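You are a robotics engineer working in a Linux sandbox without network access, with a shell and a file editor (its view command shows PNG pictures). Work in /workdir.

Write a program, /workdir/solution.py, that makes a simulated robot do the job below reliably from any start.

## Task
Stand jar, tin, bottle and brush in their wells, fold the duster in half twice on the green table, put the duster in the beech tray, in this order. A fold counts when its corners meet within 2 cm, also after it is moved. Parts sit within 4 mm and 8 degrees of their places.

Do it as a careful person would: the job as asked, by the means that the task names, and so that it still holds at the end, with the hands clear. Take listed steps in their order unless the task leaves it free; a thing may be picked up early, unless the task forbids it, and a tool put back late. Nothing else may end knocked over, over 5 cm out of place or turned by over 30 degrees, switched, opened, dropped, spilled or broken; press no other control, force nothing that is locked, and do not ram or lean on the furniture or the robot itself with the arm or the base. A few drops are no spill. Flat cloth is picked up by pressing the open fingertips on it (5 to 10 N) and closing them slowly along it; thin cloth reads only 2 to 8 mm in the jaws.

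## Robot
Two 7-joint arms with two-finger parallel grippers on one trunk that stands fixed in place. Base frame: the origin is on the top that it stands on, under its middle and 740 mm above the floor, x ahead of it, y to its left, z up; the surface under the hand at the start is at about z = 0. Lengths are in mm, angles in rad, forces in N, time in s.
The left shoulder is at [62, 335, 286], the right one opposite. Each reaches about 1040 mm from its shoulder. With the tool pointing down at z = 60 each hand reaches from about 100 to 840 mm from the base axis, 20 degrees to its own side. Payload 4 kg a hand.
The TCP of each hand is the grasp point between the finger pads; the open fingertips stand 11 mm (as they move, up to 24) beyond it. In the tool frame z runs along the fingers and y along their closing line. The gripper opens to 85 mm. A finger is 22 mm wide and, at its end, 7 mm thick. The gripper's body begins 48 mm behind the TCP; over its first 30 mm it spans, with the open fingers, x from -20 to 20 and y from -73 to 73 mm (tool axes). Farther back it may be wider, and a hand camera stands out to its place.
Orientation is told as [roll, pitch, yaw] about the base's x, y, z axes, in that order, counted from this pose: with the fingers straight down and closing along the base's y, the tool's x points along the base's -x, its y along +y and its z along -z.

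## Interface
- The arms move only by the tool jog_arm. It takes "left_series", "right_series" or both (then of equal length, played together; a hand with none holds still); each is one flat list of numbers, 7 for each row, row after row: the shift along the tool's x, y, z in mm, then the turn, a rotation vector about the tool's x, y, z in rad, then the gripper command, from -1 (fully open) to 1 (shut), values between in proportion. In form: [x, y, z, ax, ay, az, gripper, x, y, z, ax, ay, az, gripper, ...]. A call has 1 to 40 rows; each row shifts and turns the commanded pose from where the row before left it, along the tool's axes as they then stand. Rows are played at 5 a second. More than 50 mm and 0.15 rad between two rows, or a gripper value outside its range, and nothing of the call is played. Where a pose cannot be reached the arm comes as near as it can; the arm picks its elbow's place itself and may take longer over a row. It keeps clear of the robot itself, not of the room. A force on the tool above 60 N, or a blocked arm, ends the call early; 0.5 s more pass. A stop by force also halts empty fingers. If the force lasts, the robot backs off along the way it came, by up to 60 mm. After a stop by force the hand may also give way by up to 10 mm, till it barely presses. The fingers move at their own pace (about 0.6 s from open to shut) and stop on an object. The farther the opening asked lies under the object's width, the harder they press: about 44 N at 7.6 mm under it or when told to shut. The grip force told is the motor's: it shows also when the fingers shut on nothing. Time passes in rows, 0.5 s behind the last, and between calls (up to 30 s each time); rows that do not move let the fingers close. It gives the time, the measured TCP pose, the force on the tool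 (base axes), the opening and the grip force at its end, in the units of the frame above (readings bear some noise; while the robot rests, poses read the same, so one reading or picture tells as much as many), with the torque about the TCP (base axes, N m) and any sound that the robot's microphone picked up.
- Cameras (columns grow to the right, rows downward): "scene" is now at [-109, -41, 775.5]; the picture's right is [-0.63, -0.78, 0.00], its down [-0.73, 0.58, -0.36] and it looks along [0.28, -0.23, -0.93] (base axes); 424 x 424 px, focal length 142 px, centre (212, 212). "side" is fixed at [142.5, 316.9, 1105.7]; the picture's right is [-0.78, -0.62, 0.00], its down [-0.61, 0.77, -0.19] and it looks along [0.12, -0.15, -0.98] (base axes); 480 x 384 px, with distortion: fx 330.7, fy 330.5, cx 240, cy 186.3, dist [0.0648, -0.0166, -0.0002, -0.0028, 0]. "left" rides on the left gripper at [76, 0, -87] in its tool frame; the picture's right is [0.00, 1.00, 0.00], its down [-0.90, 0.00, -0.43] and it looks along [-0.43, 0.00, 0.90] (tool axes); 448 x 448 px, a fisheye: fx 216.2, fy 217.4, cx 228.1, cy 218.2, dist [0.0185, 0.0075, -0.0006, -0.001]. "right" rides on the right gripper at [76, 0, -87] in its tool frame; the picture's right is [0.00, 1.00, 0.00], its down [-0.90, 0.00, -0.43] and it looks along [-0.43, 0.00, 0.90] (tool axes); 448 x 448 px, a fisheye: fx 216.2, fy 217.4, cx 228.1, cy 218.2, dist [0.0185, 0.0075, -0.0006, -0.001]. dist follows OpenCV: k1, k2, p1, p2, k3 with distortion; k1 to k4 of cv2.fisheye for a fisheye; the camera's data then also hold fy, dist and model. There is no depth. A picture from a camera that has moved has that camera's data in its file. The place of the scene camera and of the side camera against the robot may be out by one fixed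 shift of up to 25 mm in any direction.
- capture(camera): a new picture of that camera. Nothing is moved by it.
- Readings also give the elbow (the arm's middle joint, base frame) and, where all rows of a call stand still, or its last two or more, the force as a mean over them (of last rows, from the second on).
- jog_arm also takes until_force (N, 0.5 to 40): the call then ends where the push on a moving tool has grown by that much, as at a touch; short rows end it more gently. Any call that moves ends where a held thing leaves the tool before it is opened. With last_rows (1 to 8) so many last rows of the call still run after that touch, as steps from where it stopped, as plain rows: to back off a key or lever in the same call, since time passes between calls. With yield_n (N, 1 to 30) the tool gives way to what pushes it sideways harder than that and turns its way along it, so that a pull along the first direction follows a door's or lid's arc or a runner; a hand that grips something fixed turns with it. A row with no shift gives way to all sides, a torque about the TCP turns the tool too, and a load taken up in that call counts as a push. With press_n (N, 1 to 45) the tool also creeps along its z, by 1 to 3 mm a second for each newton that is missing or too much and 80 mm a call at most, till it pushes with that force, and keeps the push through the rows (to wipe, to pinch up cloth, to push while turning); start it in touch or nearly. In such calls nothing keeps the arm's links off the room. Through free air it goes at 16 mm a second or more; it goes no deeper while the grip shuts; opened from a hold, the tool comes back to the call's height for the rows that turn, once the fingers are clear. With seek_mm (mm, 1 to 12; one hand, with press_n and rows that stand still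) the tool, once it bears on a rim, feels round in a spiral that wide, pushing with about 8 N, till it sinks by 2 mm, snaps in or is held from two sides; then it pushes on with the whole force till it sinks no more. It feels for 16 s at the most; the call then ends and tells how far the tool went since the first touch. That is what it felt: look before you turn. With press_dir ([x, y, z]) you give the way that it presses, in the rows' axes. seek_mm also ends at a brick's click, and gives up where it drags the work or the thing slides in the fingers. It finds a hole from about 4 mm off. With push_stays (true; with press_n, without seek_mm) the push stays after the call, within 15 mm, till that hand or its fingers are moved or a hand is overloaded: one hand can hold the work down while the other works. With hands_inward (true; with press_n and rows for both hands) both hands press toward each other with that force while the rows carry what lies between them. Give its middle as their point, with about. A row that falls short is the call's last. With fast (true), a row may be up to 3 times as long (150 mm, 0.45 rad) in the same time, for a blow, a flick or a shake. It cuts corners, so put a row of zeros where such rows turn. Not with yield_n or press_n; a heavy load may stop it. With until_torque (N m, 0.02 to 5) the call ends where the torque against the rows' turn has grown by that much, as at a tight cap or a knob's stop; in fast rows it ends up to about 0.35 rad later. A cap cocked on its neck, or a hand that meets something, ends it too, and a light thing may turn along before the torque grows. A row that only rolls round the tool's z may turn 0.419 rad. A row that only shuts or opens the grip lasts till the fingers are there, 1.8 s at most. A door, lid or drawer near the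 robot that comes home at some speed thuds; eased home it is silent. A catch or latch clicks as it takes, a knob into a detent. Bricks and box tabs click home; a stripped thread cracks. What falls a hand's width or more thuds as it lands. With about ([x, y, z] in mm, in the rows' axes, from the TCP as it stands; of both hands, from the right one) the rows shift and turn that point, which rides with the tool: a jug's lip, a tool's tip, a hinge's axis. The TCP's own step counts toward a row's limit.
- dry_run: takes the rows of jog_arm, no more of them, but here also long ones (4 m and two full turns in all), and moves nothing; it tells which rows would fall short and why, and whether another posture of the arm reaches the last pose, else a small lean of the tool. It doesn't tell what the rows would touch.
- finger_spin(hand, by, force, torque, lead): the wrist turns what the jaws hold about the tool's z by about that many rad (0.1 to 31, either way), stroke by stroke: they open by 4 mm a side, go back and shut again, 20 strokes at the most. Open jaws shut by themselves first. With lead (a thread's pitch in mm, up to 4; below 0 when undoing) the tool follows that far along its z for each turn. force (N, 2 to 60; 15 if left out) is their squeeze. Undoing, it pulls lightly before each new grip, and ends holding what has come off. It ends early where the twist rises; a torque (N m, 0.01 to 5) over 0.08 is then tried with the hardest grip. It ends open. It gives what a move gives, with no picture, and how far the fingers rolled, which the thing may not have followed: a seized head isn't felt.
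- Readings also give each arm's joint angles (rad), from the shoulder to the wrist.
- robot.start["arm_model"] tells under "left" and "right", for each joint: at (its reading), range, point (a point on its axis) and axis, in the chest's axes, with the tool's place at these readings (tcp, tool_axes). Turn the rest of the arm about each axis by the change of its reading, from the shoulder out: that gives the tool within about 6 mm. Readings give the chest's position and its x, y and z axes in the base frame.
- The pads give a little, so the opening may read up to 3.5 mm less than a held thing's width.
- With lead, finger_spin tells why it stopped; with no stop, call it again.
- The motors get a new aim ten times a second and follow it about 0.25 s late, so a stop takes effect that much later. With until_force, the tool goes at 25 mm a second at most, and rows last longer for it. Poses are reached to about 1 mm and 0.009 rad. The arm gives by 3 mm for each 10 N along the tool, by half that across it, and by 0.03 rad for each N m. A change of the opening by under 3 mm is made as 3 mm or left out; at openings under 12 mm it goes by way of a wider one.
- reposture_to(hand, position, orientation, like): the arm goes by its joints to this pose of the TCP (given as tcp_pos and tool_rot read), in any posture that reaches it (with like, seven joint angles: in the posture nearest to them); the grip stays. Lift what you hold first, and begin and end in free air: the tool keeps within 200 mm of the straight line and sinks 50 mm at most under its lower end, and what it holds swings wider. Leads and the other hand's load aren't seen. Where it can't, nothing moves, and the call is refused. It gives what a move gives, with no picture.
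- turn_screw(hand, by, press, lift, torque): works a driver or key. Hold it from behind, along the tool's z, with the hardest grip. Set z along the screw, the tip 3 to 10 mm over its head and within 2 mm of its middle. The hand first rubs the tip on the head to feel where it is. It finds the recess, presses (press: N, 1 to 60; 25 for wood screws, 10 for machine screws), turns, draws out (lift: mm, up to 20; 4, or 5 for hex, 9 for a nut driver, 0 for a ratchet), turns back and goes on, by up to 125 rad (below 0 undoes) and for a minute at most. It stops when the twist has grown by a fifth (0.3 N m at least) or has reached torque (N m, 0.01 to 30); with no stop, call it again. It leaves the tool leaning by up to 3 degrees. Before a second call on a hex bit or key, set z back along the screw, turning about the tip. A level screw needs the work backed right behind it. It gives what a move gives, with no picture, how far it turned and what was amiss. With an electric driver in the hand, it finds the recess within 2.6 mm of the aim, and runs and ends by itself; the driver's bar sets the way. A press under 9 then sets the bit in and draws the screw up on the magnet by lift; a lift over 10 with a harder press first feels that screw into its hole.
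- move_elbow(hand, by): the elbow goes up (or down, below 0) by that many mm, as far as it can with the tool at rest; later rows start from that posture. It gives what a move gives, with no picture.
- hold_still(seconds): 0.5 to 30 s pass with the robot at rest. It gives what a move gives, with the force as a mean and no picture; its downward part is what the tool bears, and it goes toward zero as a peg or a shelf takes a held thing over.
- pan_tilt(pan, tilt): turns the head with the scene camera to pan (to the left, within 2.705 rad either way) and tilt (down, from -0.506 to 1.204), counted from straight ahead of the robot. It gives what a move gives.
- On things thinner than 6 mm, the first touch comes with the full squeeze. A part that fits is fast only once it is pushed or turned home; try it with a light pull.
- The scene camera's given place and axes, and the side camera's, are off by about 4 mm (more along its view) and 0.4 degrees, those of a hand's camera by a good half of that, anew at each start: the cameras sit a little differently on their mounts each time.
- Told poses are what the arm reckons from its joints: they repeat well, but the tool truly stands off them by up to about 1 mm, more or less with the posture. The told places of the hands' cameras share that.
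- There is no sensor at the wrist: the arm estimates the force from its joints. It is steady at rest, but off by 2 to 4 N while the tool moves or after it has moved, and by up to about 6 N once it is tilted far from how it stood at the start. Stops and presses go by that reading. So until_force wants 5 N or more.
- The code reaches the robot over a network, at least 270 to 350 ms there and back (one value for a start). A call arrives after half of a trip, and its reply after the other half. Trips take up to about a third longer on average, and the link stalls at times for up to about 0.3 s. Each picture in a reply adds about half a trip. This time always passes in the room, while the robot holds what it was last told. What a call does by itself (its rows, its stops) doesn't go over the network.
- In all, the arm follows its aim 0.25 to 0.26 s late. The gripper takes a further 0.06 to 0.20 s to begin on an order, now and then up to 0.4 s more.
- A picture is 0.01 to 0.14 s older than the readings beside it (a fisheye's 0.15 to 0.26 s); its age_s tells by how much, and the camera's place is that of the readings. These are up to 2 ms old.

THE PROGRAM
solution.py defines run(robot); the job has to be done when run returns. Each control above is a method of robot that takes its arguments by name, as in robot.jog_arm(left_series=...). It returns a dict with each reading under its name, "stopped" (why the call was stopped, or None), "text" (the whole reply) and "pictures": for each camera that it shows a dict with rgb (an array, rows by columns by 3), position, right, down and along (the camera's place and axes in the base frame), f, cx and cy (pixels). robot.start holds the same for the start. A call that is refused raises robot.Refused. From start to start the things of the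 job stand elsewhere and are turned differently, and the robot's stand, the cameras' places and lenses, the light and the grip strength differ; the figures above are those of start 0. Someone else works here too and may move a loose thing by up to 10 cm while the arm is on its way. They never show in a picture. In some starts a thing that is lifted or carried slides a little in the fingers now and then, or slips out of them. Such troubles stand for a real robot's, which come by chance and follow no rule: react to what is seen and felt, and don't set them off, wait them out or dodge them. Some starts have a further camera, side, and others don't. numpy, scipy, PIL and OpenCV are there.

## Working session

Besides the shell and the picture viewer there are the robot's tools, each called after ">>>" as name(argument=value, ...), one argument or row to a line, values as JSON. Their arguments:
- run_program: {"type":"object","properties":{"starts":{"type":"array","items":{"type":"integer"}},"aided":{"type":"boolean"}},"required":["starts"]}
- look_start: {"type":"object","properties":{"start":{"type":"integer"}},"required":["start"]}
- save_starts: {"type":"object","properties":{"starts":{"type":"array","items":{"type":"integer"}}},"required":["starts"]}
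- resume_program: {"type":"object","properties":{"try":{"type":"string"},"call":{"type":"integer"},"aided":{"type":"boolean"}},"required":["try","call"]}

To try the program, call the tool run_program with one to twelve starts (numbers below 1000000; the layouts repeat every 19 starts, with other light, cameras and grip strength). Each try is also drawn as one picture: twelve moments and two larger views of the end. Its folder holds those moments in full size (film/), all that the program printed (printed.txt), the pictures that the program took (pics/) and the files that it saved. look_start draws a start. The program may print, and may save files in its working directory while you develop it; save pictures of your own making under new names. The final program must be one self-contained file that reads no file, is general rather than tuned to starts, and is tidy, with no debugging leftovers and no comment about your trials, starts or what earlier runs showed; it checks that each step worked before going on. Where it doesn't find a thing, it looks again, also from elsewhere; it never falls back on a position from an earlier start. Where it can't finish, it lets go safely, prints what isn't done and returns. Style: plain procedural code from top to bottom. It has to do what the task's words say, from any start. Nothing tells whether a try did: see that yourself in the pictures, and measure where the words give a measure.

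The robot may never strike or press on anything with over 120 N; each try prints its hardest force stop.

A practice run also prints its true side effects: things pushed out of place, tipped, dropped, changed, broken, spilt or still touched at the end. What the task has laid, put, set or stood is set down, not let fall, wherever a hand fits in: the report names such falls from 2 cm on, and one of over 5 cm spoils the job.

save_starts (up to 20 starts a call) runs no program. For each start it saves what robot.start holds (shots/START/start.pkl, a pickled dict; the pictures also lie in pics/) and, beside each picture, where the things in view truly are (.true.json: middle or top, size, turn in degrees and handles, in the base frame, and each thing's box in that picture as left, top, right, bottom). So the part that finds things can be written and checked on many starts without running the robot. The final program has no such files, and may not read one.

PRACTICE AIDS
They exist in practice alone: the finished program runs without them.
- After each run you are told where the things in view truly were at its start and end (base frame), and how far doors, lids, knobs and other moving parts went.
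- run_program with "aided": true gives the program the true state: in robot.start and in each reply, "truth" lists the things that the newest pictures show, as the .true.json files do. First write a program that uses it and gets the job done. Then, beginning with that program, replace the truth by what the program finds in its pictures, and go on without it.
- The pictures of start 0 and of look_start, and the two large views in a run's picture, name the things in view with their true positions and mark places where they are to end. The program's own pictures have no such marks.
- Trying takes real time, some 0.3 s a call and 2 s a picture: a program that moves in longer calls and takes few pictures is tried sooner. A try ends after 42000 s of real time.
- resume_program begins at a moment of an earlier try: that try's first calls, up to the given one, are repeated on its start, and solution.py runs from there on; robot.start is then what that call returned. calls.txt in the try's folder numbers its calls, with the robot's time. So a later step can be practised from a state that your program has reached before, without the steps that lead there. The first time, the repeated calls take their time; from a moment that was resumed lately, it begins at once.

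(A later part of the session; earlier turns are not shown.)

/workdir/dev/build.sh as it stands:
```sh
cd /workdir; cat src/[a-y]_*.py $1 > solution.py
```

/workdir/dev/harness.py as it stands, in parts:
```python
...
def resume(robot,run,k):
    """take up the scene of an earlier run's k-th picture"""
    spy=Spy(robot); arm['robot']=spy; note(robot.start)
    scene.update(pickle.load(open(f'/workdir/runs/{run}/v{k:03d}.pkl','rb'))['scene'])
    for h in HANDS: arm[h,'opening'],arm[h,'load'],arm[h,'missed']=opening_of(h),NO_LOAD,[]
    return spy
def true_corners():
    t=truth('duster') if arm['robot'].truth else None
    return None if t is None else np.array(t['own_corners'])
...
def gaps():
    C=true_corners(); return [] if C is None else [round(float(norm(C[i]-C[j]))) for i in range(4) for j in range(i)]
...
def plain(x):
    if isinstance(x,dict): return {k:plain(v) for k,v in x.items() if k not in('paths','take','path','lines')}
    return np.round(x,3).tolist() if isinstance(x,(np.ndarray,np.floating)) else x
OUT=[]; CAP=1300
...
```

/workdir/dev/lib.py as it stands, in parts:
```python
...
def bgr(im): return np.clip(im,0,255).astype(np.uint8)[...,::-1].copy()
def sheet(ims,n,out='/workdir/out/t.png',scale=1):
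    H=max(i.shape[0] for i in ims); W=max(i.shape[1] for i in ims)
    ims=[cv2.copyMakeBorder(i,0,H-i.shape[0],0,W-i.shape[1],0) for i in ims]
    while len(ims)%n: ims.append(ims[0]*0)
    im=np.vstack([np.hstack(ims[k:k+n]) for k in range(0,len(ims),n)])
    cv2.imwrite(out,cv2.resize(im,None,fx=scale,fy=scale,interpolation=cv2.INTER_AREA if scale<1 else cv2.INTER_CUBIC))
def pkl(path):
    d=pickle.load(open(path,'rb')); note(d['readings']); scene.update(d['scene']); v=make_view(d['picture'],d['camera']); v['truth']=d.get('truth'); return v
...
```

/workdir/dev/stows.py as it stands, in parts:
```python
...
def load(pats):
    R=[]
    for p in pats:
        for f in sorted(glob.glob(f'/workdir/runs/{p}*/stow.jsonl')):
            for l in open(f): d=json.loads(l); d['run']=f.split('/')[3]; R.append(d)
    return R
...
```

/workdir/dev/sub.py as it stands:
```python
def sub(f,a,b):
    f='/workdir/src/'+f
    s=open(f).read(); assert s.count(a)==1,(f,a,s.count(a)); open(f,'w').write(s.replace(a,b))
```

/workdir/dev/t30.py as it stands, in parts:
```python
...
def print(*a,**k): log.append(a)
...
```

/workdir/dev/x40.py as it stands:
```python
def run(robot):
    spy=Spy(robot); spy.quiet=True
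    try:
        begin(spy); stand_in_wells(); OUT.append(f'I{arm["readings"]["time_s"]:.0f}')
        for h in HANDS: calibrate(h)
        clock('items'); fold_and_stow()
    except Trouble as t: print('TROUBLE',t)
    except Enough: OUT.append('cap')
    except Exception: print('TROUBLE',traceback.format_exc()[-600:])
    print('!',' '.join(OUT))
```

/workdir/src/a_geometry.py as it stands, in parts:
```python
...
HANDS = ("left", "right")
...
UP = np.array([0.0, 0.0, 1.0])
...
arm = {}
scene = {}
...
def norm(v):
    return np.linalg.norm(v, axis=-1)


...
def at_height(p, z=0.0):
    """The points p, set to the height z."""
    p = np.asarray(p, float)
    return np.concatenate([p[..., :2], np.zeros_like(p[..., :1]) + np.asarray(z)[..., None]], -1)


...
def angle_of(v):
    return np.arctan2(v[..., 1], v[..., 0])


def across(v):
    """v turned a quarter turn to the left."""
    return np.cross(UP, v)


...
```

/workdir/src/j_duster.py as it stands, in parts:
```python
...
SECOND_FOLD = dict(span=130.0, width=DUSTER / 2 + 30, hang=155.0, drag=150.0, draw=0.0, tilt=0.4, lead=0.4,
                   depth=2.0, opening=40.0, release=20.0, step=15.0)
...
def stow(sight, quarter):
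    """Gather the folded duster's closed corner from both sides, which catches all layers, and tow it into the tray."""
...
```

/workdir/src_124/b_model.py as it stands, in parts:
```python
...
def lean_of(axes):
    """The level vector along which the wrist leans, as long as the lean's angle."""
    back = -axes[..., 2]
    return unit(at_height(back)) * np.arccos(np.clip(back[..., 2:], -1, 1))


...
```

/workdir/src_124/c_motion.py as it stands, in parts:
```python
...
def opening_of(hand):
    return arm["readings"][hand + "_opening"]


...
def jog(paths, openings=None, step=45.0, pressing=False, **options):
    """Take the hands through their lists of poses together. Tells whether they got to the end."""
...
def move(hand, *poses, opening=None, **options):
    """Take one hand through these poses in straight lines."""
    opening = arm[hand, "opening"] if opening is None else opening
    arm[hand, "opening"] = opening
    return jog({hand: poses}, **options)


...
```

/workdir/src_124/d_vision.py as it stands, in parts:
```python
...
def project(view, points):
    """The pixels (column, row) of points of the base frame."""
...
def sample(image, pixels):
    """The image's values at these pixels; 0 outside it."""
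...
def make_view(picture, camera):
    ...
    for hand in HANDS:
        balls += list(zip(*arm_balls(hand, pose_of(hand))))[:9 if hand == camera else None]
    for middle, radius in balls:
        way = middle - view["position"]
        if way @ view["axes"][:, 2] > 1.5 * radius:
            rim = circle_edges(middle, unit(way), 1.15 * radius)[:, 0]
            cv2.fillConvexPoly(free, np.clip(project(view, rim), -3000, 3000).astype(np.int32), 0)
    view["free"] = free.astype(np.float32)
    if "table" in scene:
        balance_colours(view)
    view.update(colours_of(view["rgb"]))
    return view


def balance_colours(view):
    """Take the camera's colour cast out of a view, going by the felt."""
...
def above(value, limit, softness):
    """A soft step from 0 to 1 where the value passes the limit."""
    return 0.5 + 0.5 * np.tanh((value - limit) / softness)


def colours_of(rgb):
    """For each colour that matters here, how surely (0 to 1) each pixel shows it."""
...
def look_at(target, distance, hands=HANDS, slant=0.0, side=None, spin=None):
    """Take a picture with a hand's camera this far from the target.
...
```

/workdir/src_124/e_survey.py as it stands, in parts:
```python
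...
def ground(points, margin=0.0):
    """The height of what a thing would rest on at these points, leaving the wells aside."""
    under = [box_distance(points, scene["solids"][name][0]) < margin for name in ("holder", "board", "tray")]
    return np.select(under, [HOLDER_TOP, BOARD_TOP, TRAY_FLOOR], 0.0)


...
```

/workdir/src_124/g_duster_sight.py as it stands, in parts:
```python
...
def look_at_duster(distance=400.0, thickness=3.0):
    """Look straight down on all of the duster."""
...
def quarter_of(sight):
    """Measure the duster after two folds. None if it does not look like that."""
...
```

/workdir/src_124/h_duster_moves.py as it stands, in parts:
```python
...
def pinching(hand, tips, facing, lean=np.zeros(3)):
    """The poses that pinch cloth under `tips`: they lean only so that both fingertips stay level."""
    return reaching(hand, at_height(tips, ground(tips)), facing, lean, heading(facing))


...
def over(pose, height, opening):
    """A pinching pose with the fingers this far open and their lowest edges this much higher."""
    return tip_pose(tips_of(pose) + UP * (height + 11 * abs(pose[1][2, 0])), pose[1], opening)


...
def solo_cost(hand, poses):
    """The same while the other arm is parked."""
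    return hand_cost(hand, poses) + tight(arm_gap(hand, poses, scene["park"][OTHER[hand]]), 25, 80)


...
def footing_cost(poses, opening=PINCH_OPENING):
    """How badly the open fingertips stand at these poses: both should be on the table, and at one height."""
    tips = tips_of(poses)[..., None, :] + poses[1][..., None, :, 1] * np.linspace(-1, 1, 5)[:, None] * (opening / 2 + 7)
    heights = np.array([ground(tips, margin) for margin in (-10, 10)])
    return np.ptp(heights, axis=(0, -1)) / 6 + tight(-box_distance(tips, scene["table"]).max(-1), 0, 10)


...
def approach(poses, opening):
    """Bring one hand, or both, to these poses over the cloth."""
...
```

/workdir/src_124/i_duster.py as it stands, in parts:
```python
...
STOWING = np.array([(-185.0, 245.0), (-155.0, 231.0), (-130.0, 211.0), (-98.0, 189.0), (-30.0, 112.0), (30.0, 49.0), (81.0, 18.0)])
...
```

View /workdir/out/t.png

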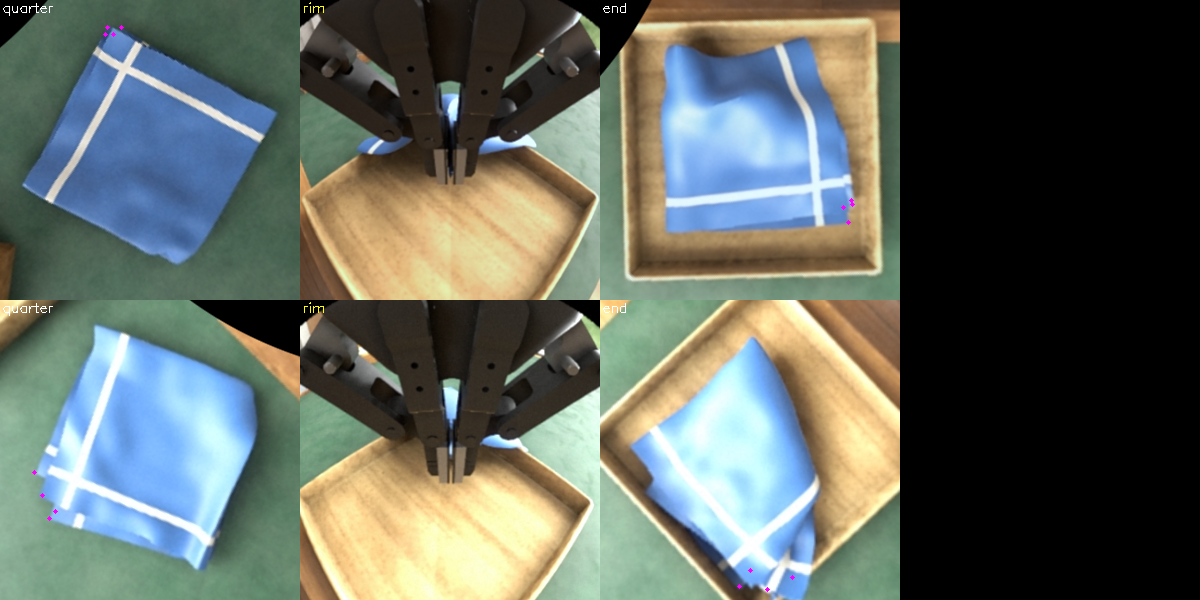

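```bash
cd /workdir; cat > dev/t42.py <<'E'
exec(open('/workdir/dev/lib.py').read())
v=pkl('runs/126_start15/v008.pkl'); raw=pickle.load(open('runs/126_start15/v008.pkl','rb'))['picture']['rgb']
print(scene.get(('left','cast')))
for p in [(615,320),(600,340),(640,330),(590,300),(660,310),(545,312),(690,250)]:
    c=project(v,np.array([*p,12.])); print(p,raw[int(c[1]),int(c[0])],sample(v['rgb'],c).round(),sample(v['blue'],c).round(2))
sheet([bgr(v['rgb']),bgr(v['blue'][...,None]*np.ones(3)*255)],2)
E
python3 dev/t42.py; grep -n "bite\|phase" dev/x4[123].py | cut -c1-260
```

```text
[-0.00074471  0.         -0.00859709]
(615, 320) [171 229 251] [167. 225. 253.] 0.57
(600, 340) [233 255 255] [229. 255. 257.] 0.0
(640, 330) [210 254 255] [210. 253. 256.] 0.01
(590, 300) [179 239 255] [176. 237. 257.] 0.3
(660, 310) [210 255 255] [213. 255. 257.] 0.01
(545, 312) [193 237 255] [185. 233. 257.] 0.4
(690, 250) [213 173 115] [215. 175. 118.] 0.0
dev/x43.py:9:    SECOND_FOLD['tilt']=V.get('lam',.4); half['hem']=half['hem']+inw*(V.get('bite',7.5)-7.5)+across(inw)*V.get('phase',0)
```

View /workdir/out/t.png

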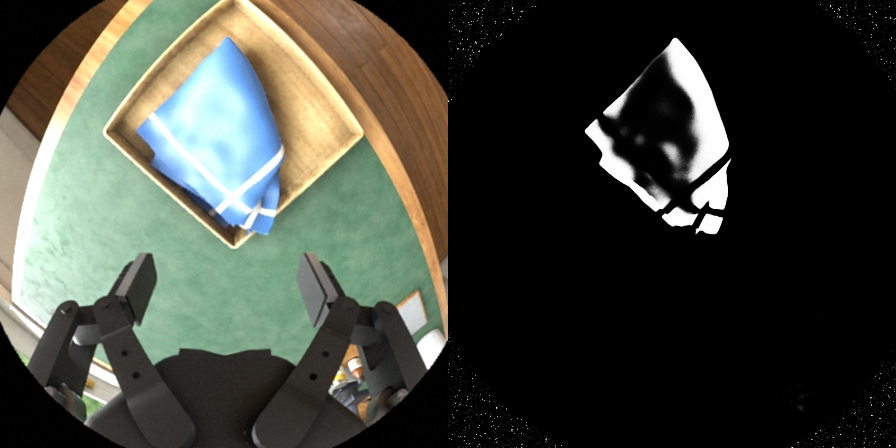

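```bash
cd /workdir; python3 - <<'E'
exec(open('/workdir/dev/sub.py').read())
sub('d_vision.py','''    if "table" in scene:
        balance_colours(view)
    view.update(colours_of(view["rgb"]))
''','''    raw = view["rgb"]
    if "table" in scene:
        balance_colours(view)
    view.update(colours_of(view["rgb"]))
    # Where blue cloth is overexposed, only its red tells it from white.
    lack_of_red = np.minimum(*(rgb[..., 2] - rgb[..., 0] for rgb in (raw, view["rgb"])))
    view["blue"] = np.maximum(view["blue"], above(raw[..., 2], 240, 5) * above(lack_of_red, 20, 10)).astype(np.float32)
''')
E
cat > dev/x50.py <<'E'
import random
RNG=random.Random()
class Redo(BaseException): pass
def rel_c(way,origin):
    C=true_corners()
    return None if C is None else np.c_[(C-origin)@way,(C-origin)@across(way),C[:,2]].round().astype(int).tolist()
def g3(C): C=np.array(C); return round(max(norm(a-b) for a in C for b in C))
def state(tag,D,s,out):
    q=quarter_of(s); C=true_corners(); m=at_height(C.mean(0))
    E=dict(tag=tag,v=arm['robot'].k,area=round(s['area'],3),C=rel_c(out,m),q=plain(q),t=arm['readings']['time_s'],call=arm['robot'].n); D['states'].append(E)
    reach=s['outline']@out; tip=s['outline'][reach>reach.max()-6].mean(0)
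    try: look_at(tip-out*20+UP*(5+ground(tip)),135); E['close']=arm['robot'].k
    except Trouble: pass
    OUT.append(f'{tag}{g3(E["C"])}'); return g3(E['C'])
def square(s,out,bite,ratio):
    reach,aside=s['outline']@out,s['outline']@across(out); tip=aside[reach>reach.max()-bite]
    point=out*(reach.max()-bite+11)+across(out)*(tip.min()+tip.max())/2; W=min(np.ptp(tip)+14,84.)
    opts=[]
    for hand,spin in itertools.product(HANDS,(0,np.pi)):
        P=pinching(hand,point,angle_of(out)+spin); opts.append((solo_cost(hand,P)+footing_cost(P,W)+3*norm(lean_of(P[1]))**2,hand,P))
    c,hand,P=min(opts,key=lambda o:o[0])
    if c>2: return None
    approach({hand:over(P,90,W)},W); move(hand,over(P,25,W)); jog({hand:[over(P,-4,W)]},pressing=True,until_force=20)
    w=2*bite*ratio; os_=[*np.arange(W,w,-4.),w,w,w]
    jog({hand:[over(P,-4,o) for o in os_]},{hand:os_},pressing=True); F=arm['readings'][hand+'_contact_force'][2]; got=opening_of(hand)
    jog({hand:[over(P,h,W) for h in (2,4,4,12,40,100)]},{hand:[W]*6})
    return dict(W=round(W),F=F,got=got,lean=round(float(norm(lean_of(P[1]))),2))
_psf=plan_second_fold
def plan_second_fold(half):
    o,c=RNG.choice(((40.,17.5),(56.,24.),(32.,11.))); SECOND_FOLD['opening']=o; arm['again']=[]
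    half=dict(half,hem=half['hem']+half['inward']*(c-17.5),fold=half['fold']+half['inward']*(o-40)/2*0.9)
    C=true_corners(); plan=_psf(half)
    arm['fold2']=dict(o=o,C=rel_c(half['inward'],half['hem']),err=float(half['error']),cost=float(plan['cost']),drag=plan.get('drag'),call=arm['robot'].n)
    return plan
_lt=look_at_tray
def look_at_tray(): pass
_record=record
def record(stage,sight,m,smoothed=False):
    _record(stage,sight,m)
    if stage!=2: return
    OUT.pop()
    global TOW_HEIGHT,TOW_LENGTH
    D=dict(f=arm.get('fold2'),again=arm.get('again'),lifted=arm.get('lifted'),states=[],way=arm['plan']['way'].tolist())
    try:
        if m is None or 'fold' in m: OUT.append('x'+str(max(gaps()))); D['C']=true_corners().tolist(); D['v']=arm['robot'].k; return
        out=-m['closed']; g=state('q',D,sight,out)
        if g>70: raise Redo
        if g>16 or RNG.random()<.4:
            for n in range(2):
                V=dict(bite=RNG.choice((20,28)),ratio=RNG.choice((.8,.5,.2))); V['r']=square(sight,out,V['bite'],V['ratio'])
                if V['r'] is None: break
                sight=look_at_duster(240.,6.); g=state('s',D,sight,out); D['states'][-1]['V']=V
                if g<17 or g>60: break
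        if g<36:
            TOW_HEIGHT,TOW_LENGTH=RNG.choice(((85.,145.),(120.,110.))); STOWING[:2,1]=TOW_HEIGHT,(72 if TOW_HEIGHT<100 else 85)
            _lt(); stow(sight,m); p=arm['plan']; D['tow']=dict(h=TOW_HEIGHT,cost=float(p['cost']),lifted=arm['lifted'],n=len(p['path'][0]))
            sight=look_at_duster(240.,6.); state('t',D,sight,-p['way']); D['tray']=plain(dict(m=scene['solids']['tray'][0][0],way=p['way']))
        raise Redo
    finally: open('stow.jsonl','a').write(json.dumps(D,default=float)+'\n')
_fs=fold_and_stow
def fold_and_stow():
    while True:
        try: _fs()
        except Redo: pass
CAP=1300
E
sh dev/build.sh "dev/harness.py dev/x40.py dev/x50.py"; python3 -c "import solution"; python3 dev/t42.py | tail -7; sed -n '/^def fold_and_stow/,/could not be folded/p' src/j_duster.py; grep -n "true_corners" dev/harness.py | head
```

```text
(615, 320) [171 229 251] [167. 225. 253.] 0.98
(600, 340) [233 255 255] [229. 255. 257.] 0.75
(640, 330) [210 254 255] [210. 253. 256.] 0.99
(590, 300) [179 239 255] [176. 237. 257.] 1.0
(660, 310) [210 255 255] [213. 255. 257.] 0.99
(545, 312) [193 237 255] [185. 233. 257.] 1.0
(690, 250) [213 173 115] [215. 175. 118.] 0.0
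def fold_and_stow():
    """Spread the duster, fold it twice and lay it in the tray. After each step it is looked at; a bad fold is made anew."""
    folds, tries = 0, dict(flat=0, area=0.0)
    for _ in range(40):
        try:
            sight = look_at_duster(*[(400.0, 2.0), (320.0, 4.0), (240.0, 6.0)][folds])
            quarter = quarter_of(sight) if folds == 2 else None
            half = half_of(sight) if folds and not quarter else None
            record(folds, sight, quarter or half)  # DEBUG
            if quarter and ground(sight["box"][0]) == TRAY_FLOOR:
                return
            elif quarter:
                stow(sight, quarter)
            elif half and half["error"] < 24:
                map_tows()
                plan = plan_second_fold(half)
                print("second plan", round(plan["cost"], 2))  # DEBUG
                if plan["cost"] > 12:
                    folds = 0
                    continue
                folds = 2
                lift_and_lay(plan)
                look_at_tray()
            elif folds:
                folds, tries = 0, dict(flat=0, area=0.0)
            elif open_duster(sight, tries):
                folds = 1
        except Trouble as trouble:
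            print(f"Looking again: {trouble}.")
            release_duster()
    raise Trouble("the duster could not be folded")
42:def true_corners():
46:    C=true_corners(); k=arm['robot'].k
66:    C=true_corners()
77:    C=true_corners(); return [] if C is None else [round(float(norm(C[i]-C[j]))) for i in range(4) for j in range(i)]
86:    C=true_corners(); m=C.mean(0); a=across(way)
95:    C=true_corners(); p=arm.get('plan') or {}
103:        capture('scene'); C=true_corners()
```

```bash
cd /workdir; cat >> dev/x50.py <<'E'
_run=run
def run(robot):
    if robot.start['time_s']<5: return _run(robot)
    spy=resume(robot,'062_start11',6); spy.quiet=True; arm['plan']=dict(way=UP); RNG.seed(3)
    s=look_at_duster(240.,6.)
    try: record(2,s,quarter_of(s))
    except Redo: print('!',OUT)
E
sh dev/build.sh "dev/harness.py dev/x40.py dev/x50.py"; python3 -c "import solution"
```

```text
(no output)
```

>>> resume_program(
  try="062_start11",
  call=197,
  aided=true,
)

```text
start 11: the program ran to its end; ended at 726 s after 45 calls; force stops 0; side effects: none; picture: runs/127_start11/film.png
truly, at the start (base frame, mm): oak holder middle [202.0, 147.0, 14.0], turned -98.0 degrees; beeswax jar middle [367.0, 343.0, 27.0], turned -50.0 degrees; polish tin middle [367.0, 101.0, 43.0], turned 75.0 degrees; oil bottle middle [447.0, 40.0, 15.0], turned -172.0 degrees; stubby brush middle [394.0, 178.0, 53.0], turned -104.0 degrees; duster middle [140.0, 775.0, 23.0], its own corners [[94.0, 778.0, 1.0], [145.0, 854.0, 5.0], [211.0, 844.0, 2.0], [98.0, 695.0, 4.0]], 17% lying open; green table top [115.0, 260.0, 0.0], turned 90.0 degrees; beech tray top [399.0, 795.0, 4.0], turned 92.0 degrees; polish board middle [389.0, 184.0, 4.0], turned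 94.0 degrees; beech tray middle [399.0, 795.0, 13.0], turned 92.0 degrees
truly, at the end (base frame, mm): oak holder middle [203.0, 147.0, 14.0], turned -98.0 degrees; beeswax jar middle [212.0, 215.0, 35.0], turned 76.0 degrees; polish tin middle [205.0, 161.0, 43.0], turned 111.0 degrees; oil bottle middle [198.0, 112.0, 50.0], turned 174.0 degrees; stubby brush middle [192.0, 69.0, 53.0], turned -82.0 degrees; duster middle [403.0, 793.0, 14.0], its own corners [[339.0, 706.0, 5.0], [355.0, 704.0, 7.0], [353.0, 702.0, 10.0], [349.0, 710.0, 15.0]], 24% lying open; green table top [115.0, 260.0, 0.0], turned 90.0 degrees; beech tray top [399.0, 795.0, 4.0], turned 92.0 degrees; beech tray middle [399.0, 795.0, 13.0], turned 92.0 degrees
! ['q20', 's18', 's18', 't17']
```

```bash
cd /workdir; cat > dev/stows2.py <<'E'
import json,glob,sys,numpy as np
def fmt(C): return ' '.join('(%d,%d,z%d)'%tuple(c) for c in C)
def g(C,k=3): C=np.array(C)[:,:k]; return round(max(np.linalg.norm(a-b) for a in C for b in C))
for run in sys.argv[1:]:
  for f in sorted(glob.glob(f'/workdir/runs/{run}_*/stow.jsonl')):
    for l in open(f):
        D=json.loads(l); F=D['f'] or {}
        hc=np.array(F['C']) if F.get('C') else None
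        print(f.split('/')[3][9:],'o',F.get('o'),'half',None if hc is None else sorted(round(np.linalg.norm(a-b)) for i,a in enumerate(hc) for b in hc[:i])[:2],'again',D['again'],D['lifted'],'d',F.get('drag'),'c',round(F.get('cost',0),1),'x%d v%d'%(g(D['C']),D['v']) if 'C' in D else '')
        for E in D['states']:
            V=E.get('V'); print('    ',E['tag'],'v%d'%E['v'],fmt(E['C']),g(E['C']),g(E['C'],2),'A',E['area'],'e',E['q'] and round(E['q']['error']),(V['bite'],V['ratio'],V['r']['W']) if V else '',(D['tow']['h'],D['tow']['lifted']) if E['tag']=='t' else '')
E
python3 dev/stows2.py 127
```

```text
11 o None half None again None None d None c 0 
     q v1 (1,-9,z1) (-1,6,z1) (4,3,z6) (-3,0,z18) 20 15 A 0.267 e 7  
     s v3 (0,-6,z1) (-1,6,z1) (4,2,z7) (-3,-1,z18) 18 12 A 0.265 e 6 (20, 0.2, 56) 
     s v5 (-2,-4,z1) (0,3,z1) (3,4,z6) (-1,-2,z18) 18 9 A 0.265 e 6 (20, 0.5, 56) 
     t v10 (7,-8,z5) (-3,5,z7) (0,5,z10) (-3,-3,z15) 17 16 A 0.233 e 17  (120.0, [3.4])
```

>>> run_program(
  starts=[39,40,41,42,43,45,46,48,51,52,54,55],
  aided=true,
)

```text
start 39: the program ran to its end; ended at 1302 s after 371 calls; force stops 0; side effects: none; picture: runs/128_start39/film.png
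truly, at the start (base frame, mm): oak holder middle [326.0, -272.0, 14.0], turned 83.0 degrees; beeswax jar middle [436.0, -104.0, 27.0], turned -14.0 degrees; polish tin middle [444.0, -311.0, 43.0], turned -168.0 degrees; oil bottle middle [575.0, -343.0, 15.0], turned 86.0 degrees; stubby brush middle [504.0, -205.0, 53.0], turned -139.0 degrees; duster middle [265.0, 373.0, 24.0], its own corners [[215.0, 388.0, 1.0], [294.0, 465.0, 8.0], [338.0, 424.0, 1.0], [242.0, 317.0, 30.0]], 18% lying open; green table top [215.0, -190.0, 0.0], turned 90.0 degrees; beech tray top [463.0, 300.0, 4.0], turned 99.0 degrees; polish board middle [479.0, -272.0, 4.0], turned 86.0 degrees; beech tray middle [463.0, 300.0, 13.0], turned 99.0 degrees
truly, at the end (base frame, mm): oak holder middle [327.0, -273.0, 14.0], turned 83.0 degrees; beeswax jar middle [319.0, -341.0, 35.0], turned 10.0 degrees; polish tin middle [325.0, -286.0, 43.0], turned -85.0 degrees; oil bottle middle [332.0, -238.0, 50.0], turned 28.0 degrees; stubby brush middle [338.0, -195.0, 53.0], turned 109.0 degrees; duster middle [450.0, -15.0, 3.0], its own corners [[288.0, -159.0, 14.0], [549.0, -116.0, 1.0], [622.0, 120.0, 1.0], [311.0, 153.0, 1.0]], 92% lying open; green table top [215.0, -190.0, 0.0], turned 90.0 degrees; beech tray top [464.0, 302.0, 4.0], turned 99.0 degrees; beech tray middle [464.0, 302.0, 13.0], turned 99.0 degrees
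! I336 F713 h13 q24 s17 s18 t25 cap

start 40: the program ran to its end; ended at 1356 s after 393 calls; force stops 0; side effects: none; picture: runs/128_start40/film.png
truly, at the start (base frame, mm): oak holder middle [260.0, 60.0, 14.0], turned -51.0 degrees; beeswax jar middle [456.0, 116.0, 35.0], turned -144.0 degrees; polish tin middle [418.0, -67.0, 43.0], turned -46.0 degrees; oil bottle middle [546.0, -15.0, 15.0], turned -92.0 degrees; stubby brush middle [468.0, 34.0, 53.0], turned 96.0 degrees; duster middle [151.0, 599.0, 26.0], its own corners [[111.0, 634.0, 1.0], [185.0, 680.0, 4.0], [239.0, 646.0, 1.0], [103.0, 578.0, 35.0]], 15% lying open; green table top [165.0, 110.0, 0.0], turned 90.0 degrees; beech tray top [426.0, 533.0, 4.0], turned 80.0 degrees; polish board middle [445.0, 30.0, 4.0], turned 90.0 degrees; beech tray middle [426.0, 533.0, 13.0], turned 80.0 degrees
truly, at the end (base frame, mm): oak holder middle [260.0, 61.0, 14.0], turned -51.0 degrees; beeswax jar middle [217.0, 114.0, 35.0], turned 135.0 degrees; polish tin middle [252.0, 70.0, 43.0], turned -112.0 degrees; oil bottle middle [284.0, 33.0, 50.0], turned -15.0 degrees; stubby brush middle [310.0, 0.0, 53.0], turned -180.0 degrees; duster middle [435.0, 536.0, 13.0], its own corners [[364.0, 458.0, 5.0], [372.0, 455.0, 14.0], [332.0, 497.0, 13.0], [360.0, 467.0, 7.0]], 26% lying open; green table top [165.0, 110.0, 0.0], turned 90.0 degrees; beech tray top [426.0, 533.0, 4.0], turned 80.0 degrees; beech tray middle [426.0, 533.0, 13.0], turned 80.0 degrees
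! I234 F458 h8 q34 s23 s19 t83 F1108 h9 q21 s14 t58 cap

start 41: the program ran to its end; ended at 1474 s after 436 calls; force stops 0; side effects: none; picture: runs/128_start41/film.png
truly, at the start (base frame, mm): oak holder middle [223.0, 172.0, 14.0], turned 42.0 degrees; beeswax jar middle [377.0, 208.0, 35.0], turned 90.0 degrees; polish tin middle [500.0, 174.0, 19.0], turned 90.0 degrees; oil bottle middle [436.0, 102.0, 50.0], turned -179.0 degrees; stubby brush middle [427.0, 220.0, 53.0], turned -1.0 degrees; duster middle [172.0, 727.0, 26.0], its own corners [[128.0, 743.0, 1.0], [206.0, 823.0, 6.0], [237.0, 785.0, 1.0], [128.0, 663.0, 1.0]], 18% lying open; green table top [115.0, 210.0, 0.0], turned 90.0 degrees; beech tray top [375.0, 719.0, 4.0], turned 107.0 degrees; polish board middle [395.0, 130.0, 4.0], turned 90.0 degrees; beech tray middle [375.0, 719.0, 13.0], turned 107.0 degrees
truly, at the end (base frame, mm): oak holder middle [223.0, 172.0, 14.0], turned 42.0 degrees; beeswax jar middle [172.0, 125.0, 35.0], turned 118.0 degrees; polish tin middle [212.0, 163.0, 43.0], turned -20.0 degrees; oil bottle middle [249.0, 196.0, 50.0], turned 178.0 degrees; stubby brush middle [281.0, 225.0, 53.0], turned -19.0 degrees; duster middle [344.0, -101.0, 9.0], its own corners [[290.0, 23.0, 3.0], [444.0, -56.0, 17.0], [512.0, -106.0, 3.0], [281.0, -4.0, 16.0]], 36% lying open; green table top [115.0, 210.0, 0.0], turned 90.0 degrees; beech tray top [375.0, 720.0, 4.0], turned 108.0 degrees; polish board middle [395.0, 130.0, 4.0], turned 90.0 degrees
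! I362 F887 h7 q24 s22 s18 t30 F1300 h18 x312 x257 cap

start 42: the program ran to its end; ended at 1354 s after 409 calls; force stops 0; side effects: none; picture: runs/128_start42/film.png
truly, at the start (base frame, mm): oak holder middle [187.0, -29.0, 14.0], turned 81.0 degrees; beeswax jar middle [317.0, 249.0, 27.0], turned 160.0 degrees; polish tin middle [261.0, -27.0, 19.0], turned -89.0 degrees; oil bottle middle [365.0, 43.0, 50.0], turned -15.0 degrees; stubby brush middle [337.0, 142.0, 53.0], turned -23.0 degrees; duster middle [113.0, 668.0, 25.0], its own corners [[68.0, 668.0, 2.0], [96.0, 756.0, 5.0], [167.0, 745.0, 1.0], [87.0, 558.0, 11.0]], 19% lying open; green table top [65.0, 160.0, 0.0], turned 90.0 degrees; beech tray top [326.0, 701.0, 4.0], turned 74.0 degrees; polish board middle [345.0, 80.0, 4.0], turned 90.0 degrees; beech tray middle [326.0, 701.0, 13.0], turned 74.0 degrees
truly, at the end (base frame, mm): oak holder middle [187.0, -29.0, 14.0], turned 81.0 degrees; beeswax jar middle [177.0, -97.0, 35.0], turned -152.0 degrees; polish tin middle [184.0, -43.0, 43.0], turned 138.0 degrees; oil bottle middle [193.0, 5.0, 50.0], turned -69.0 degrees; stubby brush middle [199.0, 48.0, 53.0], turned -91.0 degrees; duster middle [255.0, -365.0, 6.0], its own corners [[239.0, -159.0, 2.0], [218.0, -323.0, 1.0], [319.0, -516.0, 4.0], [394.0, -327.0, 1.0]], 51% lying open; green table top [65.0, 160.0, 0.0], turned 90.0 degrees; beech tray top [326.0, 702.0, 4.0], turned 73.0 degrees; beech tray middle [326.0, 702.0, 13.0], turned 73.0 degrees
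! I286 F596 h18 x117 F893 h8 q33 s27 s19 t36 cap

start 43: the program ran to its end; ended at 1314 s after 393 calls; force stops 0; side effects: none; picture: runs/128_start43/film.png
truly, at the start (base frame, mm): oak holder middle [272.0, 97.0, 14.0], turned 70.0 degrees; beeswax jar middle [467.0, 270.0, 27.0], turned 82.0 degrees; polish tin middle [341.0, 59.0, 19.0], turned 87.0 degrees; oil bottle middle [479.0, 38.0, 50.0], turned 8.0 degrees; stubby brush middle [469.0, 143.0, 53.0], turned 90.0 degrees; duster middle [218.0, 718.0, 23.0], its own corners [[170.0, 733.0, 5.0], [242.0, 806.0, 3.0], [288.0, 788.0, 1.0], [250.0, 594.0, 14.0]], 23% lying open; green table top [165.0, 210.0, 0.0], turned 90.0 degrees; beech tray top [390.0, 714.0, 4.0], turned 89.0 degrees; beech tray middle [390.0, 714.0, 13.0], turned 89.0 degrees; polish board middle [441.0, 125.0, 4.0], turned 90.0 degrees
truly, at the end (base frame, mm): oak holder middle [272.0, 97.0, 14.0], turned 70.0 degrees; beeswax jar middle [248.0, 33.0, 35.0], turned 138.0 degrees; polish tin middle [267.0, 83.0, 43.0], turned -56.0 degrees; oil bottle middle [284.0, 129.0, 50.0], turned -73.0 degrees; stubby brush middle [298.0, 171.0, 53.0], turned 9.0 degrees; duster middle [450.0, -172.0, 1.0], its own corners [[299.0, -15.0, 5.0], [580.0, -26.0, -32.0], [591.0, -332.0, -17.0], [323.0, -265.0, 8.0]], 85% lying open; green table top [165.0, 210.0, 0.0], turned 90.0 degrees; beech tray top [390.0, 714.0, 4.0], turned 89.0 degrees
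! I348 F619 h6 q39 s38 s36 cap

start 45: the program ran to its end; ended at 1330 s after 395 calls; force stops 0; side effects: none; picture: runs/128_start45/film.png
truly, at the start (base frame, mm): oak holder middle [109.0, 128.0, 14.0], turned -171.0 degrees; beeswax jar middle [309.0, 179.0, 27.0], turned -73.0 degrees; polish tin middle [390.0, -52.0, 19.0], turned -92.0 degrees; oil bottle middle [265.0, -71.0, 50.0], turned 40.0 degrees; stubby brush middle [318.0, 40.0, 53.0], turned 86.0 degrees; duster middle [62.0, 687.0, 24.0], its own corners [[11.0, 692.0, 1.0], [72.0, 765.0, 4.0], [138.0, 742.0, 3.0], [6.0, 599.0, 15.0]], 19% lying open; green table top [15.0, 110.0, 0.0], turned 90.0 degrees; beech tray top [280.0, 555.0, 4.0], turned 90.0 degrees; polish board middle [289.0, 24.0, 4.0], turned 86.0 degrees; beech tray middle [280.0, 555.0, 13.0], turned 90.0 degrees
truly, at the end (base frame, mm): oak holder middle [111.0, 127.0, 14.0], turned -172.0 degrees; beeswax jar middle [180.0, 136.0, 35.0], turned -38.0 degrees; polish tin middle [125.0, 130.0, 43.0], turned 8.0 degrees; oil bottle middle [76.0, 122.0, 50.0], turned 153.0 degrees; stubby brush middle [32.0, 116.0, 53.0], turned 20.0 degrees; duster middle [327.0, -66.0, 3.0], its own corners [[432.0, 59.0, -14.0], [180.0, 82.0, 1.0], [180.0, -225.0, 5.0], [417.0, -194.0, -58.0]], 83% lying open; green table top [15.0, 110.0, 0.0], turned 90.0 degrees; beech tray top [280.0, 555.0, 4.0], turned 90.0 degrees; polish board middle [288.0, 25.0, 4.0], turned 87.0 degrees; beech tray middle [280.0, 555.0, 13.0], turned 90.0 degrees
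! I702 cap

start 46: the program ran to its end; ended at 1362 s after 388 calls; force stops 0; side effects: none; picture: runs/128_start46/film.png
truly, at the start (base frame, mm): oak holder middle [203.0, 170.0, 14.0], turned 65.0 degrees; beeswax jar middle [406.0, 208.0, 35.0], turned -64.0 degrees; polish tin middle [369.0, 100.0, 43.0], turned 90.0 degrees; oil bottle middle [363.0, 35.0, 50.0], turned -103.0 degrees; stubby brush middle [385.0, 292.0, 45.0], turned 93.0 degrees; duster middle [136.0, 725.0, 23.0], its own corners [[92.0, 718.0, 1.0], [103.0, 818.0, 1.0], [136.0, 776.0, 1.0], [128.0, 603.0, 1.0]], 17% lying open; green table top [115.0, 210.0, 0.0], turned 90.0 degrees; beech tray top [361.0, 788.0, 4.0], turned 83.0 degrees; polish board middle [395.0, 130.0, 4.0], turned 90.0 degrees; beech tray middle [361.0, 788.0, 13.0], turned 83.0 degrees
truly, at the end (base frame, mm): oak holder middle [203.0, 170.0, 14.0], turned 65.0 degrees; beeswax jar middle [173.0, 107.0, 35.0], turned -59.0 degrees; polish tin middle [197.0, 158.0, 43.0], turned 94.0 degrees; oil bottle middle [219.0, 202.0, 50.0], turned -83.0 degrees; stubby brush middle [238.0, 241.0, 53.0], turned -143.0 degrees; duster middle [368.0, -67.0, 11.0], its own corners [[375.0, -205.0, 6.0], [250.0, 5.0, 14.0], [329.0, -97.0, 5.0], [361.0, -165.0, 1.0]], 34% lying open; green table top [115.0, 210.0, 0.0], turned 90.0 degrees; beech tray top [362.0, 788.0, 4.0], turned 83.0 degrees; polish board middle [395.0, 130.0, 4.0], turned 90.0 degrees
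! I210 F648 h14 q26 s26 s22 t19 F1199 h31 x245 cap

start 48: the program ran to its end; ended at 1332 s after 382 calls; force stops 0; side effects: none; picture: runs/128_start48/film.png
truly, at the start (base frame, mm): oak holder middle [293.0, 153.0, 14.0], turned -73.0 degrees; beeswax jar middle [402.0, 289.0, 27.0], turned 87.0 degrees; polish tin middle [470.0, 109.0, 43.0], turned -38.0 degrees; oil bottle middle [433.0, 44.0, 50.0], turned -130.0 degrees; stubby brush middle [467.0, 185.0, 53.0], turned -175.0 degrees; duster middle [190.0, 670.0, 23.0], its own corners [[146.0, 665.0, 1.0], [184.0, 769.0, 8.0], [246.0, 734.0, 1.0], [150.0, 624.0, 1.0]], 16% lying open; green table top [165.0, 210.0, 0.0], turned 90.0 degrees; beech tray top [425.0, 692.0, 4.0], turned 76.0 degrees; polish board middle [444.0, 139.0, 4.0], turned 87.0 degrees; beech tray middle [425.0, 692.0, 13.0], turned 76.0 degrees
truly, at the end (base frame, mm): oak holder middle [289.0, 147.0, 14.0], turned -75.0 degrees; beeswax jar middle [272.0, 214.0, 35.0], turned -18.0 degrees; polish tin middle [285.0, 160.0, 43.0], turned -143.0 degrees; oil bottle middle [297.0, 114.0, 50.0], turned -70.0 degrees; stubby brush middle [309.0, 70.0, 53.0], turned -113.0 degrees; duster middle [422.0, -119.0, 3.0], its own corners [[291.0, -295.0, 9.0], [271.0, 15.0, 1.0], [538.0, 32.0, 1.0], [568.0, -217.0, 20.0]], 91% lying open; green table top [165.0, 210.0, 0.0], turned 90.0 degrees; beech tray top [425.0, 692.0, 4.0], turned 76.0 degrees; polish board middle [444.0, 139.0, 4.0], turned 87.0 degrees
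! I203 F356 h34 x297 F600 h33 x246 F857 h31 q58 s41 s35 t55 cap

start 51: the program ran to its end; ended at 1302 s after 363 calls; force stops 0; side effects: none; picture: runs/128_start51/film.png
truly, at the start (base frame, mm): oak holder middle [175.0, 33.0, 14.0], turned 45.0 degrees; beeswax jar middle [358.0, 249.0, 27.0], turned -24.0 degrees; polish tin middle [446.0, 177.0, 19.0], turned 89.0 degrees; oil bottle middle [339.0, 0.0, 50.0], turned 166.0 degrees; stubby brush middle [373.0, 98.0, 53.0], turned 90.0 degrees; duster middle [106.0, 713.0, 21.0], its own corners [[63.0, 708.0, 1.0], [71.0, 816.0, 23.0], [171.0, 782.0, 1.0], [77.0, 671.0, 1.0]], 19% lying open; green table top [65.0, 160.0, 0.0], turned 90.0 degrees; beech tray top [331.0, 608.0, 4.0], turned 92.0 degrees; polish board middle [345.0, 80.0, 4.0], turned 90.0 degrees; beech tray middle [331.0, 608.0, 13.0], turned 92.0 degrees
truly, at the end (base frame, mm): oak holder middle [172.0, 35.0, 14.0], turned 43.0 degrees; beeswax jar middle [121.0, -13.0, 35.0], turned -6.0 degrees; polish tin middle [161.0, 25.0, 43.0], turned -161.0 degrees; oil bottle middle [197.0, 59.0, 50.0], turned 164.0 degrees; stubby brush middle [229.0, 89.0, 53.0], turned 73.0 degrees; duster middle [276.0, -222.0, 13.0], its own corners [[213.0, -280.0, 1.0], [222.0, -380.0, 11.0], [427.0, -202.0, 1.0], [238.0, -176.0, 29.0]], 39% lying open; green table top [65.0, 160.0, 0.0], turned 90.0 degrees; beech tray top [331.0, 608.0, 4.0], turned 92.0 degrees; beech tray middle [331.0, 608.0, 13.0], turned 92.0 degrees
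! I328 F550 h13 q49 s41 s39 F1035 h11 x152 cap

start 52: the program ran to its end; ended at 1335 s after 376 calls; force stops 0; side effects: none; picture: runs/128_start52/film.png
truly, at the start (base frame, mm): oak holder middle [111.0, 64.0, 14.0], turned -89.0 degrees; beeswax jar middle [230.0, 290.0, 27.0], turned -69.0 degrees; polish tin middle [336.0, 175.0, 43.0], turned -179.0 degrees; oil bottle middle [339.0, 46.0, 50.0], turned 66.0 degrees; stubby brush middle [275.0, 163.0, 53.0], turned 134.0 degrees; duster middle [-6.0, 765.0, 20.0], its own corners [[-46.0, 794.0, 1.0], [27.0, 856.0, 7.0], [96.0, 798.0, 1.0], [-65.0, 727.0, 1.0]], 19% lying open; green table top [15.0, 210.0, 0.0], turned 90.0 degrees; beech tray top [263.0, 720.0, 4.0], turned 81.0 degrees; polish board middle [295.0, 130.0, 4.0], turned 90.0 degrees; beech tray middle [263.0, 720.0, 13.0], turned 81.0 degrees
truly, at the end (base frame, mm): oak holder middle [111.0, 64.0, 14.0], turned -89.0 degrees; beeswax jar middle [110.0, 133.0, 35.0], turned 97.0 degrees; polish tin middle [111.0, 78.0, 43.0], turned -149.0 degrees; oil bottle middle [111.0, 29.0, 50.0], turned -29.0 degrees; stubby brush middle [112.0, -16.0, 53.0], turned 120.0 degrees; duster middle [270.0, -188.0, 10.0], its own corners [[262.0, -310.0, 3.0], [304.0, -78.0, 29.0], [331.0, -216.0, 18.0], [215.0, -359.0, 4.0]], 39% lying open; green table top [15.0, 210.0, 0.0], turned 90.0 degrees; beech tray top [263.0, 720.0, 4.0], turned 81.0 degrees; beech tray middle [263.0, 720.0, 13.0], turned 81.0 degrees
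! I333 F929 h60 q114 cap

start 54: the program ran to its end; ended at 1369 s after 407 calls; force stops 0; side effects: none; picture: runs/128_start54/film.png
truly, at the start (base frame, mm): oak holder middle [323.0, 73.0, 14.0], turned -131.0 degrees; beeswax jar middle [397.0, -10.0, 35.0], turned 130.0 degrees; polish tin middle [223.0, -206.0, 19.0], turned -47.0 degrees; oil bottle middle [319.0, -135.0, 50.0], turned 59.0 degrees; stubby brush middle [342.0, -56.0, 53.0], turned 147.0 degrees; duster middle [609.0, 586.0, 24.0], its own corners [[594.0, 643.0, 4.0], [682.0, 618.0, 5.0], [699.0, 563.0, 1.0], [501.0, 573.0, 10.0]], 18% lying open; green table top [194.0, 173.0, 0.0], turned 45.0 degrees; beech tray top [774.0, 367.0, 4.0], turned 50.0 degrees; polish board middle [332.0, -81.0, 4.0], turned 44.0 degrees
truly, at the end (base frame, mm): oak holder middle [323.0, 73.0, 14.0], turned -131.0 degrees; beeswax jar middle [367.0, 126.0, 35.0], turned -90.0 degrees; polish tin middle [333.0, 83.0, 43.0], turned -147.0 degrees; oil bottle middle [301.0, 46.0, 50.0], turned 78.0 degrees; stubby brush middle [272.0, 14.0, 53.0], turned 151.0 degrees; duster middle [452.0, 366.0, 4.0], its own corners [[362.0, 173.0, 1.0], [628.0, 297.0, 11.0], [542.0, 558.0, 10.0], [258.0, 446.0, 1.0]], 89% lying open; green table top [194.0, 173.0, 0.0], turned 45.0 degrees; beech tray top [774.0, 367.0, 4.0], turned 50.0 degrees
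! I271 F670 h8 x97 F1057 h25 x253 cap

start 55: the program ran to its end; ended at 1343 s after 397 calls; force stops 0; side effects: none; picture: runs/128_start55/film.png
truly, at the start (base frame, mm): oak holder middle [278.0, 169.0, 14.0], turned 98.0 degrees; beeswax jar middle [402.0, 336.0, 27.0], turned -117.0 degrees; polish tin middle [478.0, 134.0, 43.0], turned -93.0 degrees; oil bottle middle [414.0, 95.0, 50.0], turned -146.0 degrees; stubby brush middle [362.0, 177.0, 45.0], turned -1.0 degrees; duster middle [140.0, 771.0, 24.0], its own corners [[81.0, 776.0, 1.0], [164.0, 864.0, 1.0], [203.0, 836.0, 1.0], [162.0, 642.0, 1.0]], 22% lying open; green table top [165.0, 260.0, 0.0], turned 90.0 degrees; beech tray top [410.0, 760.0, 4.0], turned 86.0 degrees; polish board middle [449.0, 177.0, 4.0], turned 86.0 degrees; beech tray middle [410.0, 760.0, 13.0], turned 86.0 degrees
truly, at the end (base frame, mm): oak holder middle [278.0, 169.0, 14.0], turned 98.0 degrees; beeswax jar middle [288.0, 101.0, 35.0], turned -48.0 degrees; polish tin middle [280.0, 155.0, 43.0], turned -40.0 degrees; oil bottle middle [274.0, 205.0, 50.0], turned -93.0 degrees; stubby brush middle [267.0, 247.0, 53.0], turned 52.0 degrees; duster middle [410.0, 767.0, 10.0], its own corners [[344.0, 694.0, 17.0], [344.0, 687.0, 13.0], [338.0, 688.0, 5.0], [325.0, 705.0, 15.0]], 26% lying open; green table top [165.0, 260.0, 0.0], turned 90.0 degrees; beech tray top [410.0, 760.0, 4.0], turned 86.0 degrees; beech tray middle [410.0, 760.0, 13.0], turned 86.0 degrees
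! I223 F469 h11 q51 s51 s49 F1110 h30 q26 s20 s19 t26 cap
```

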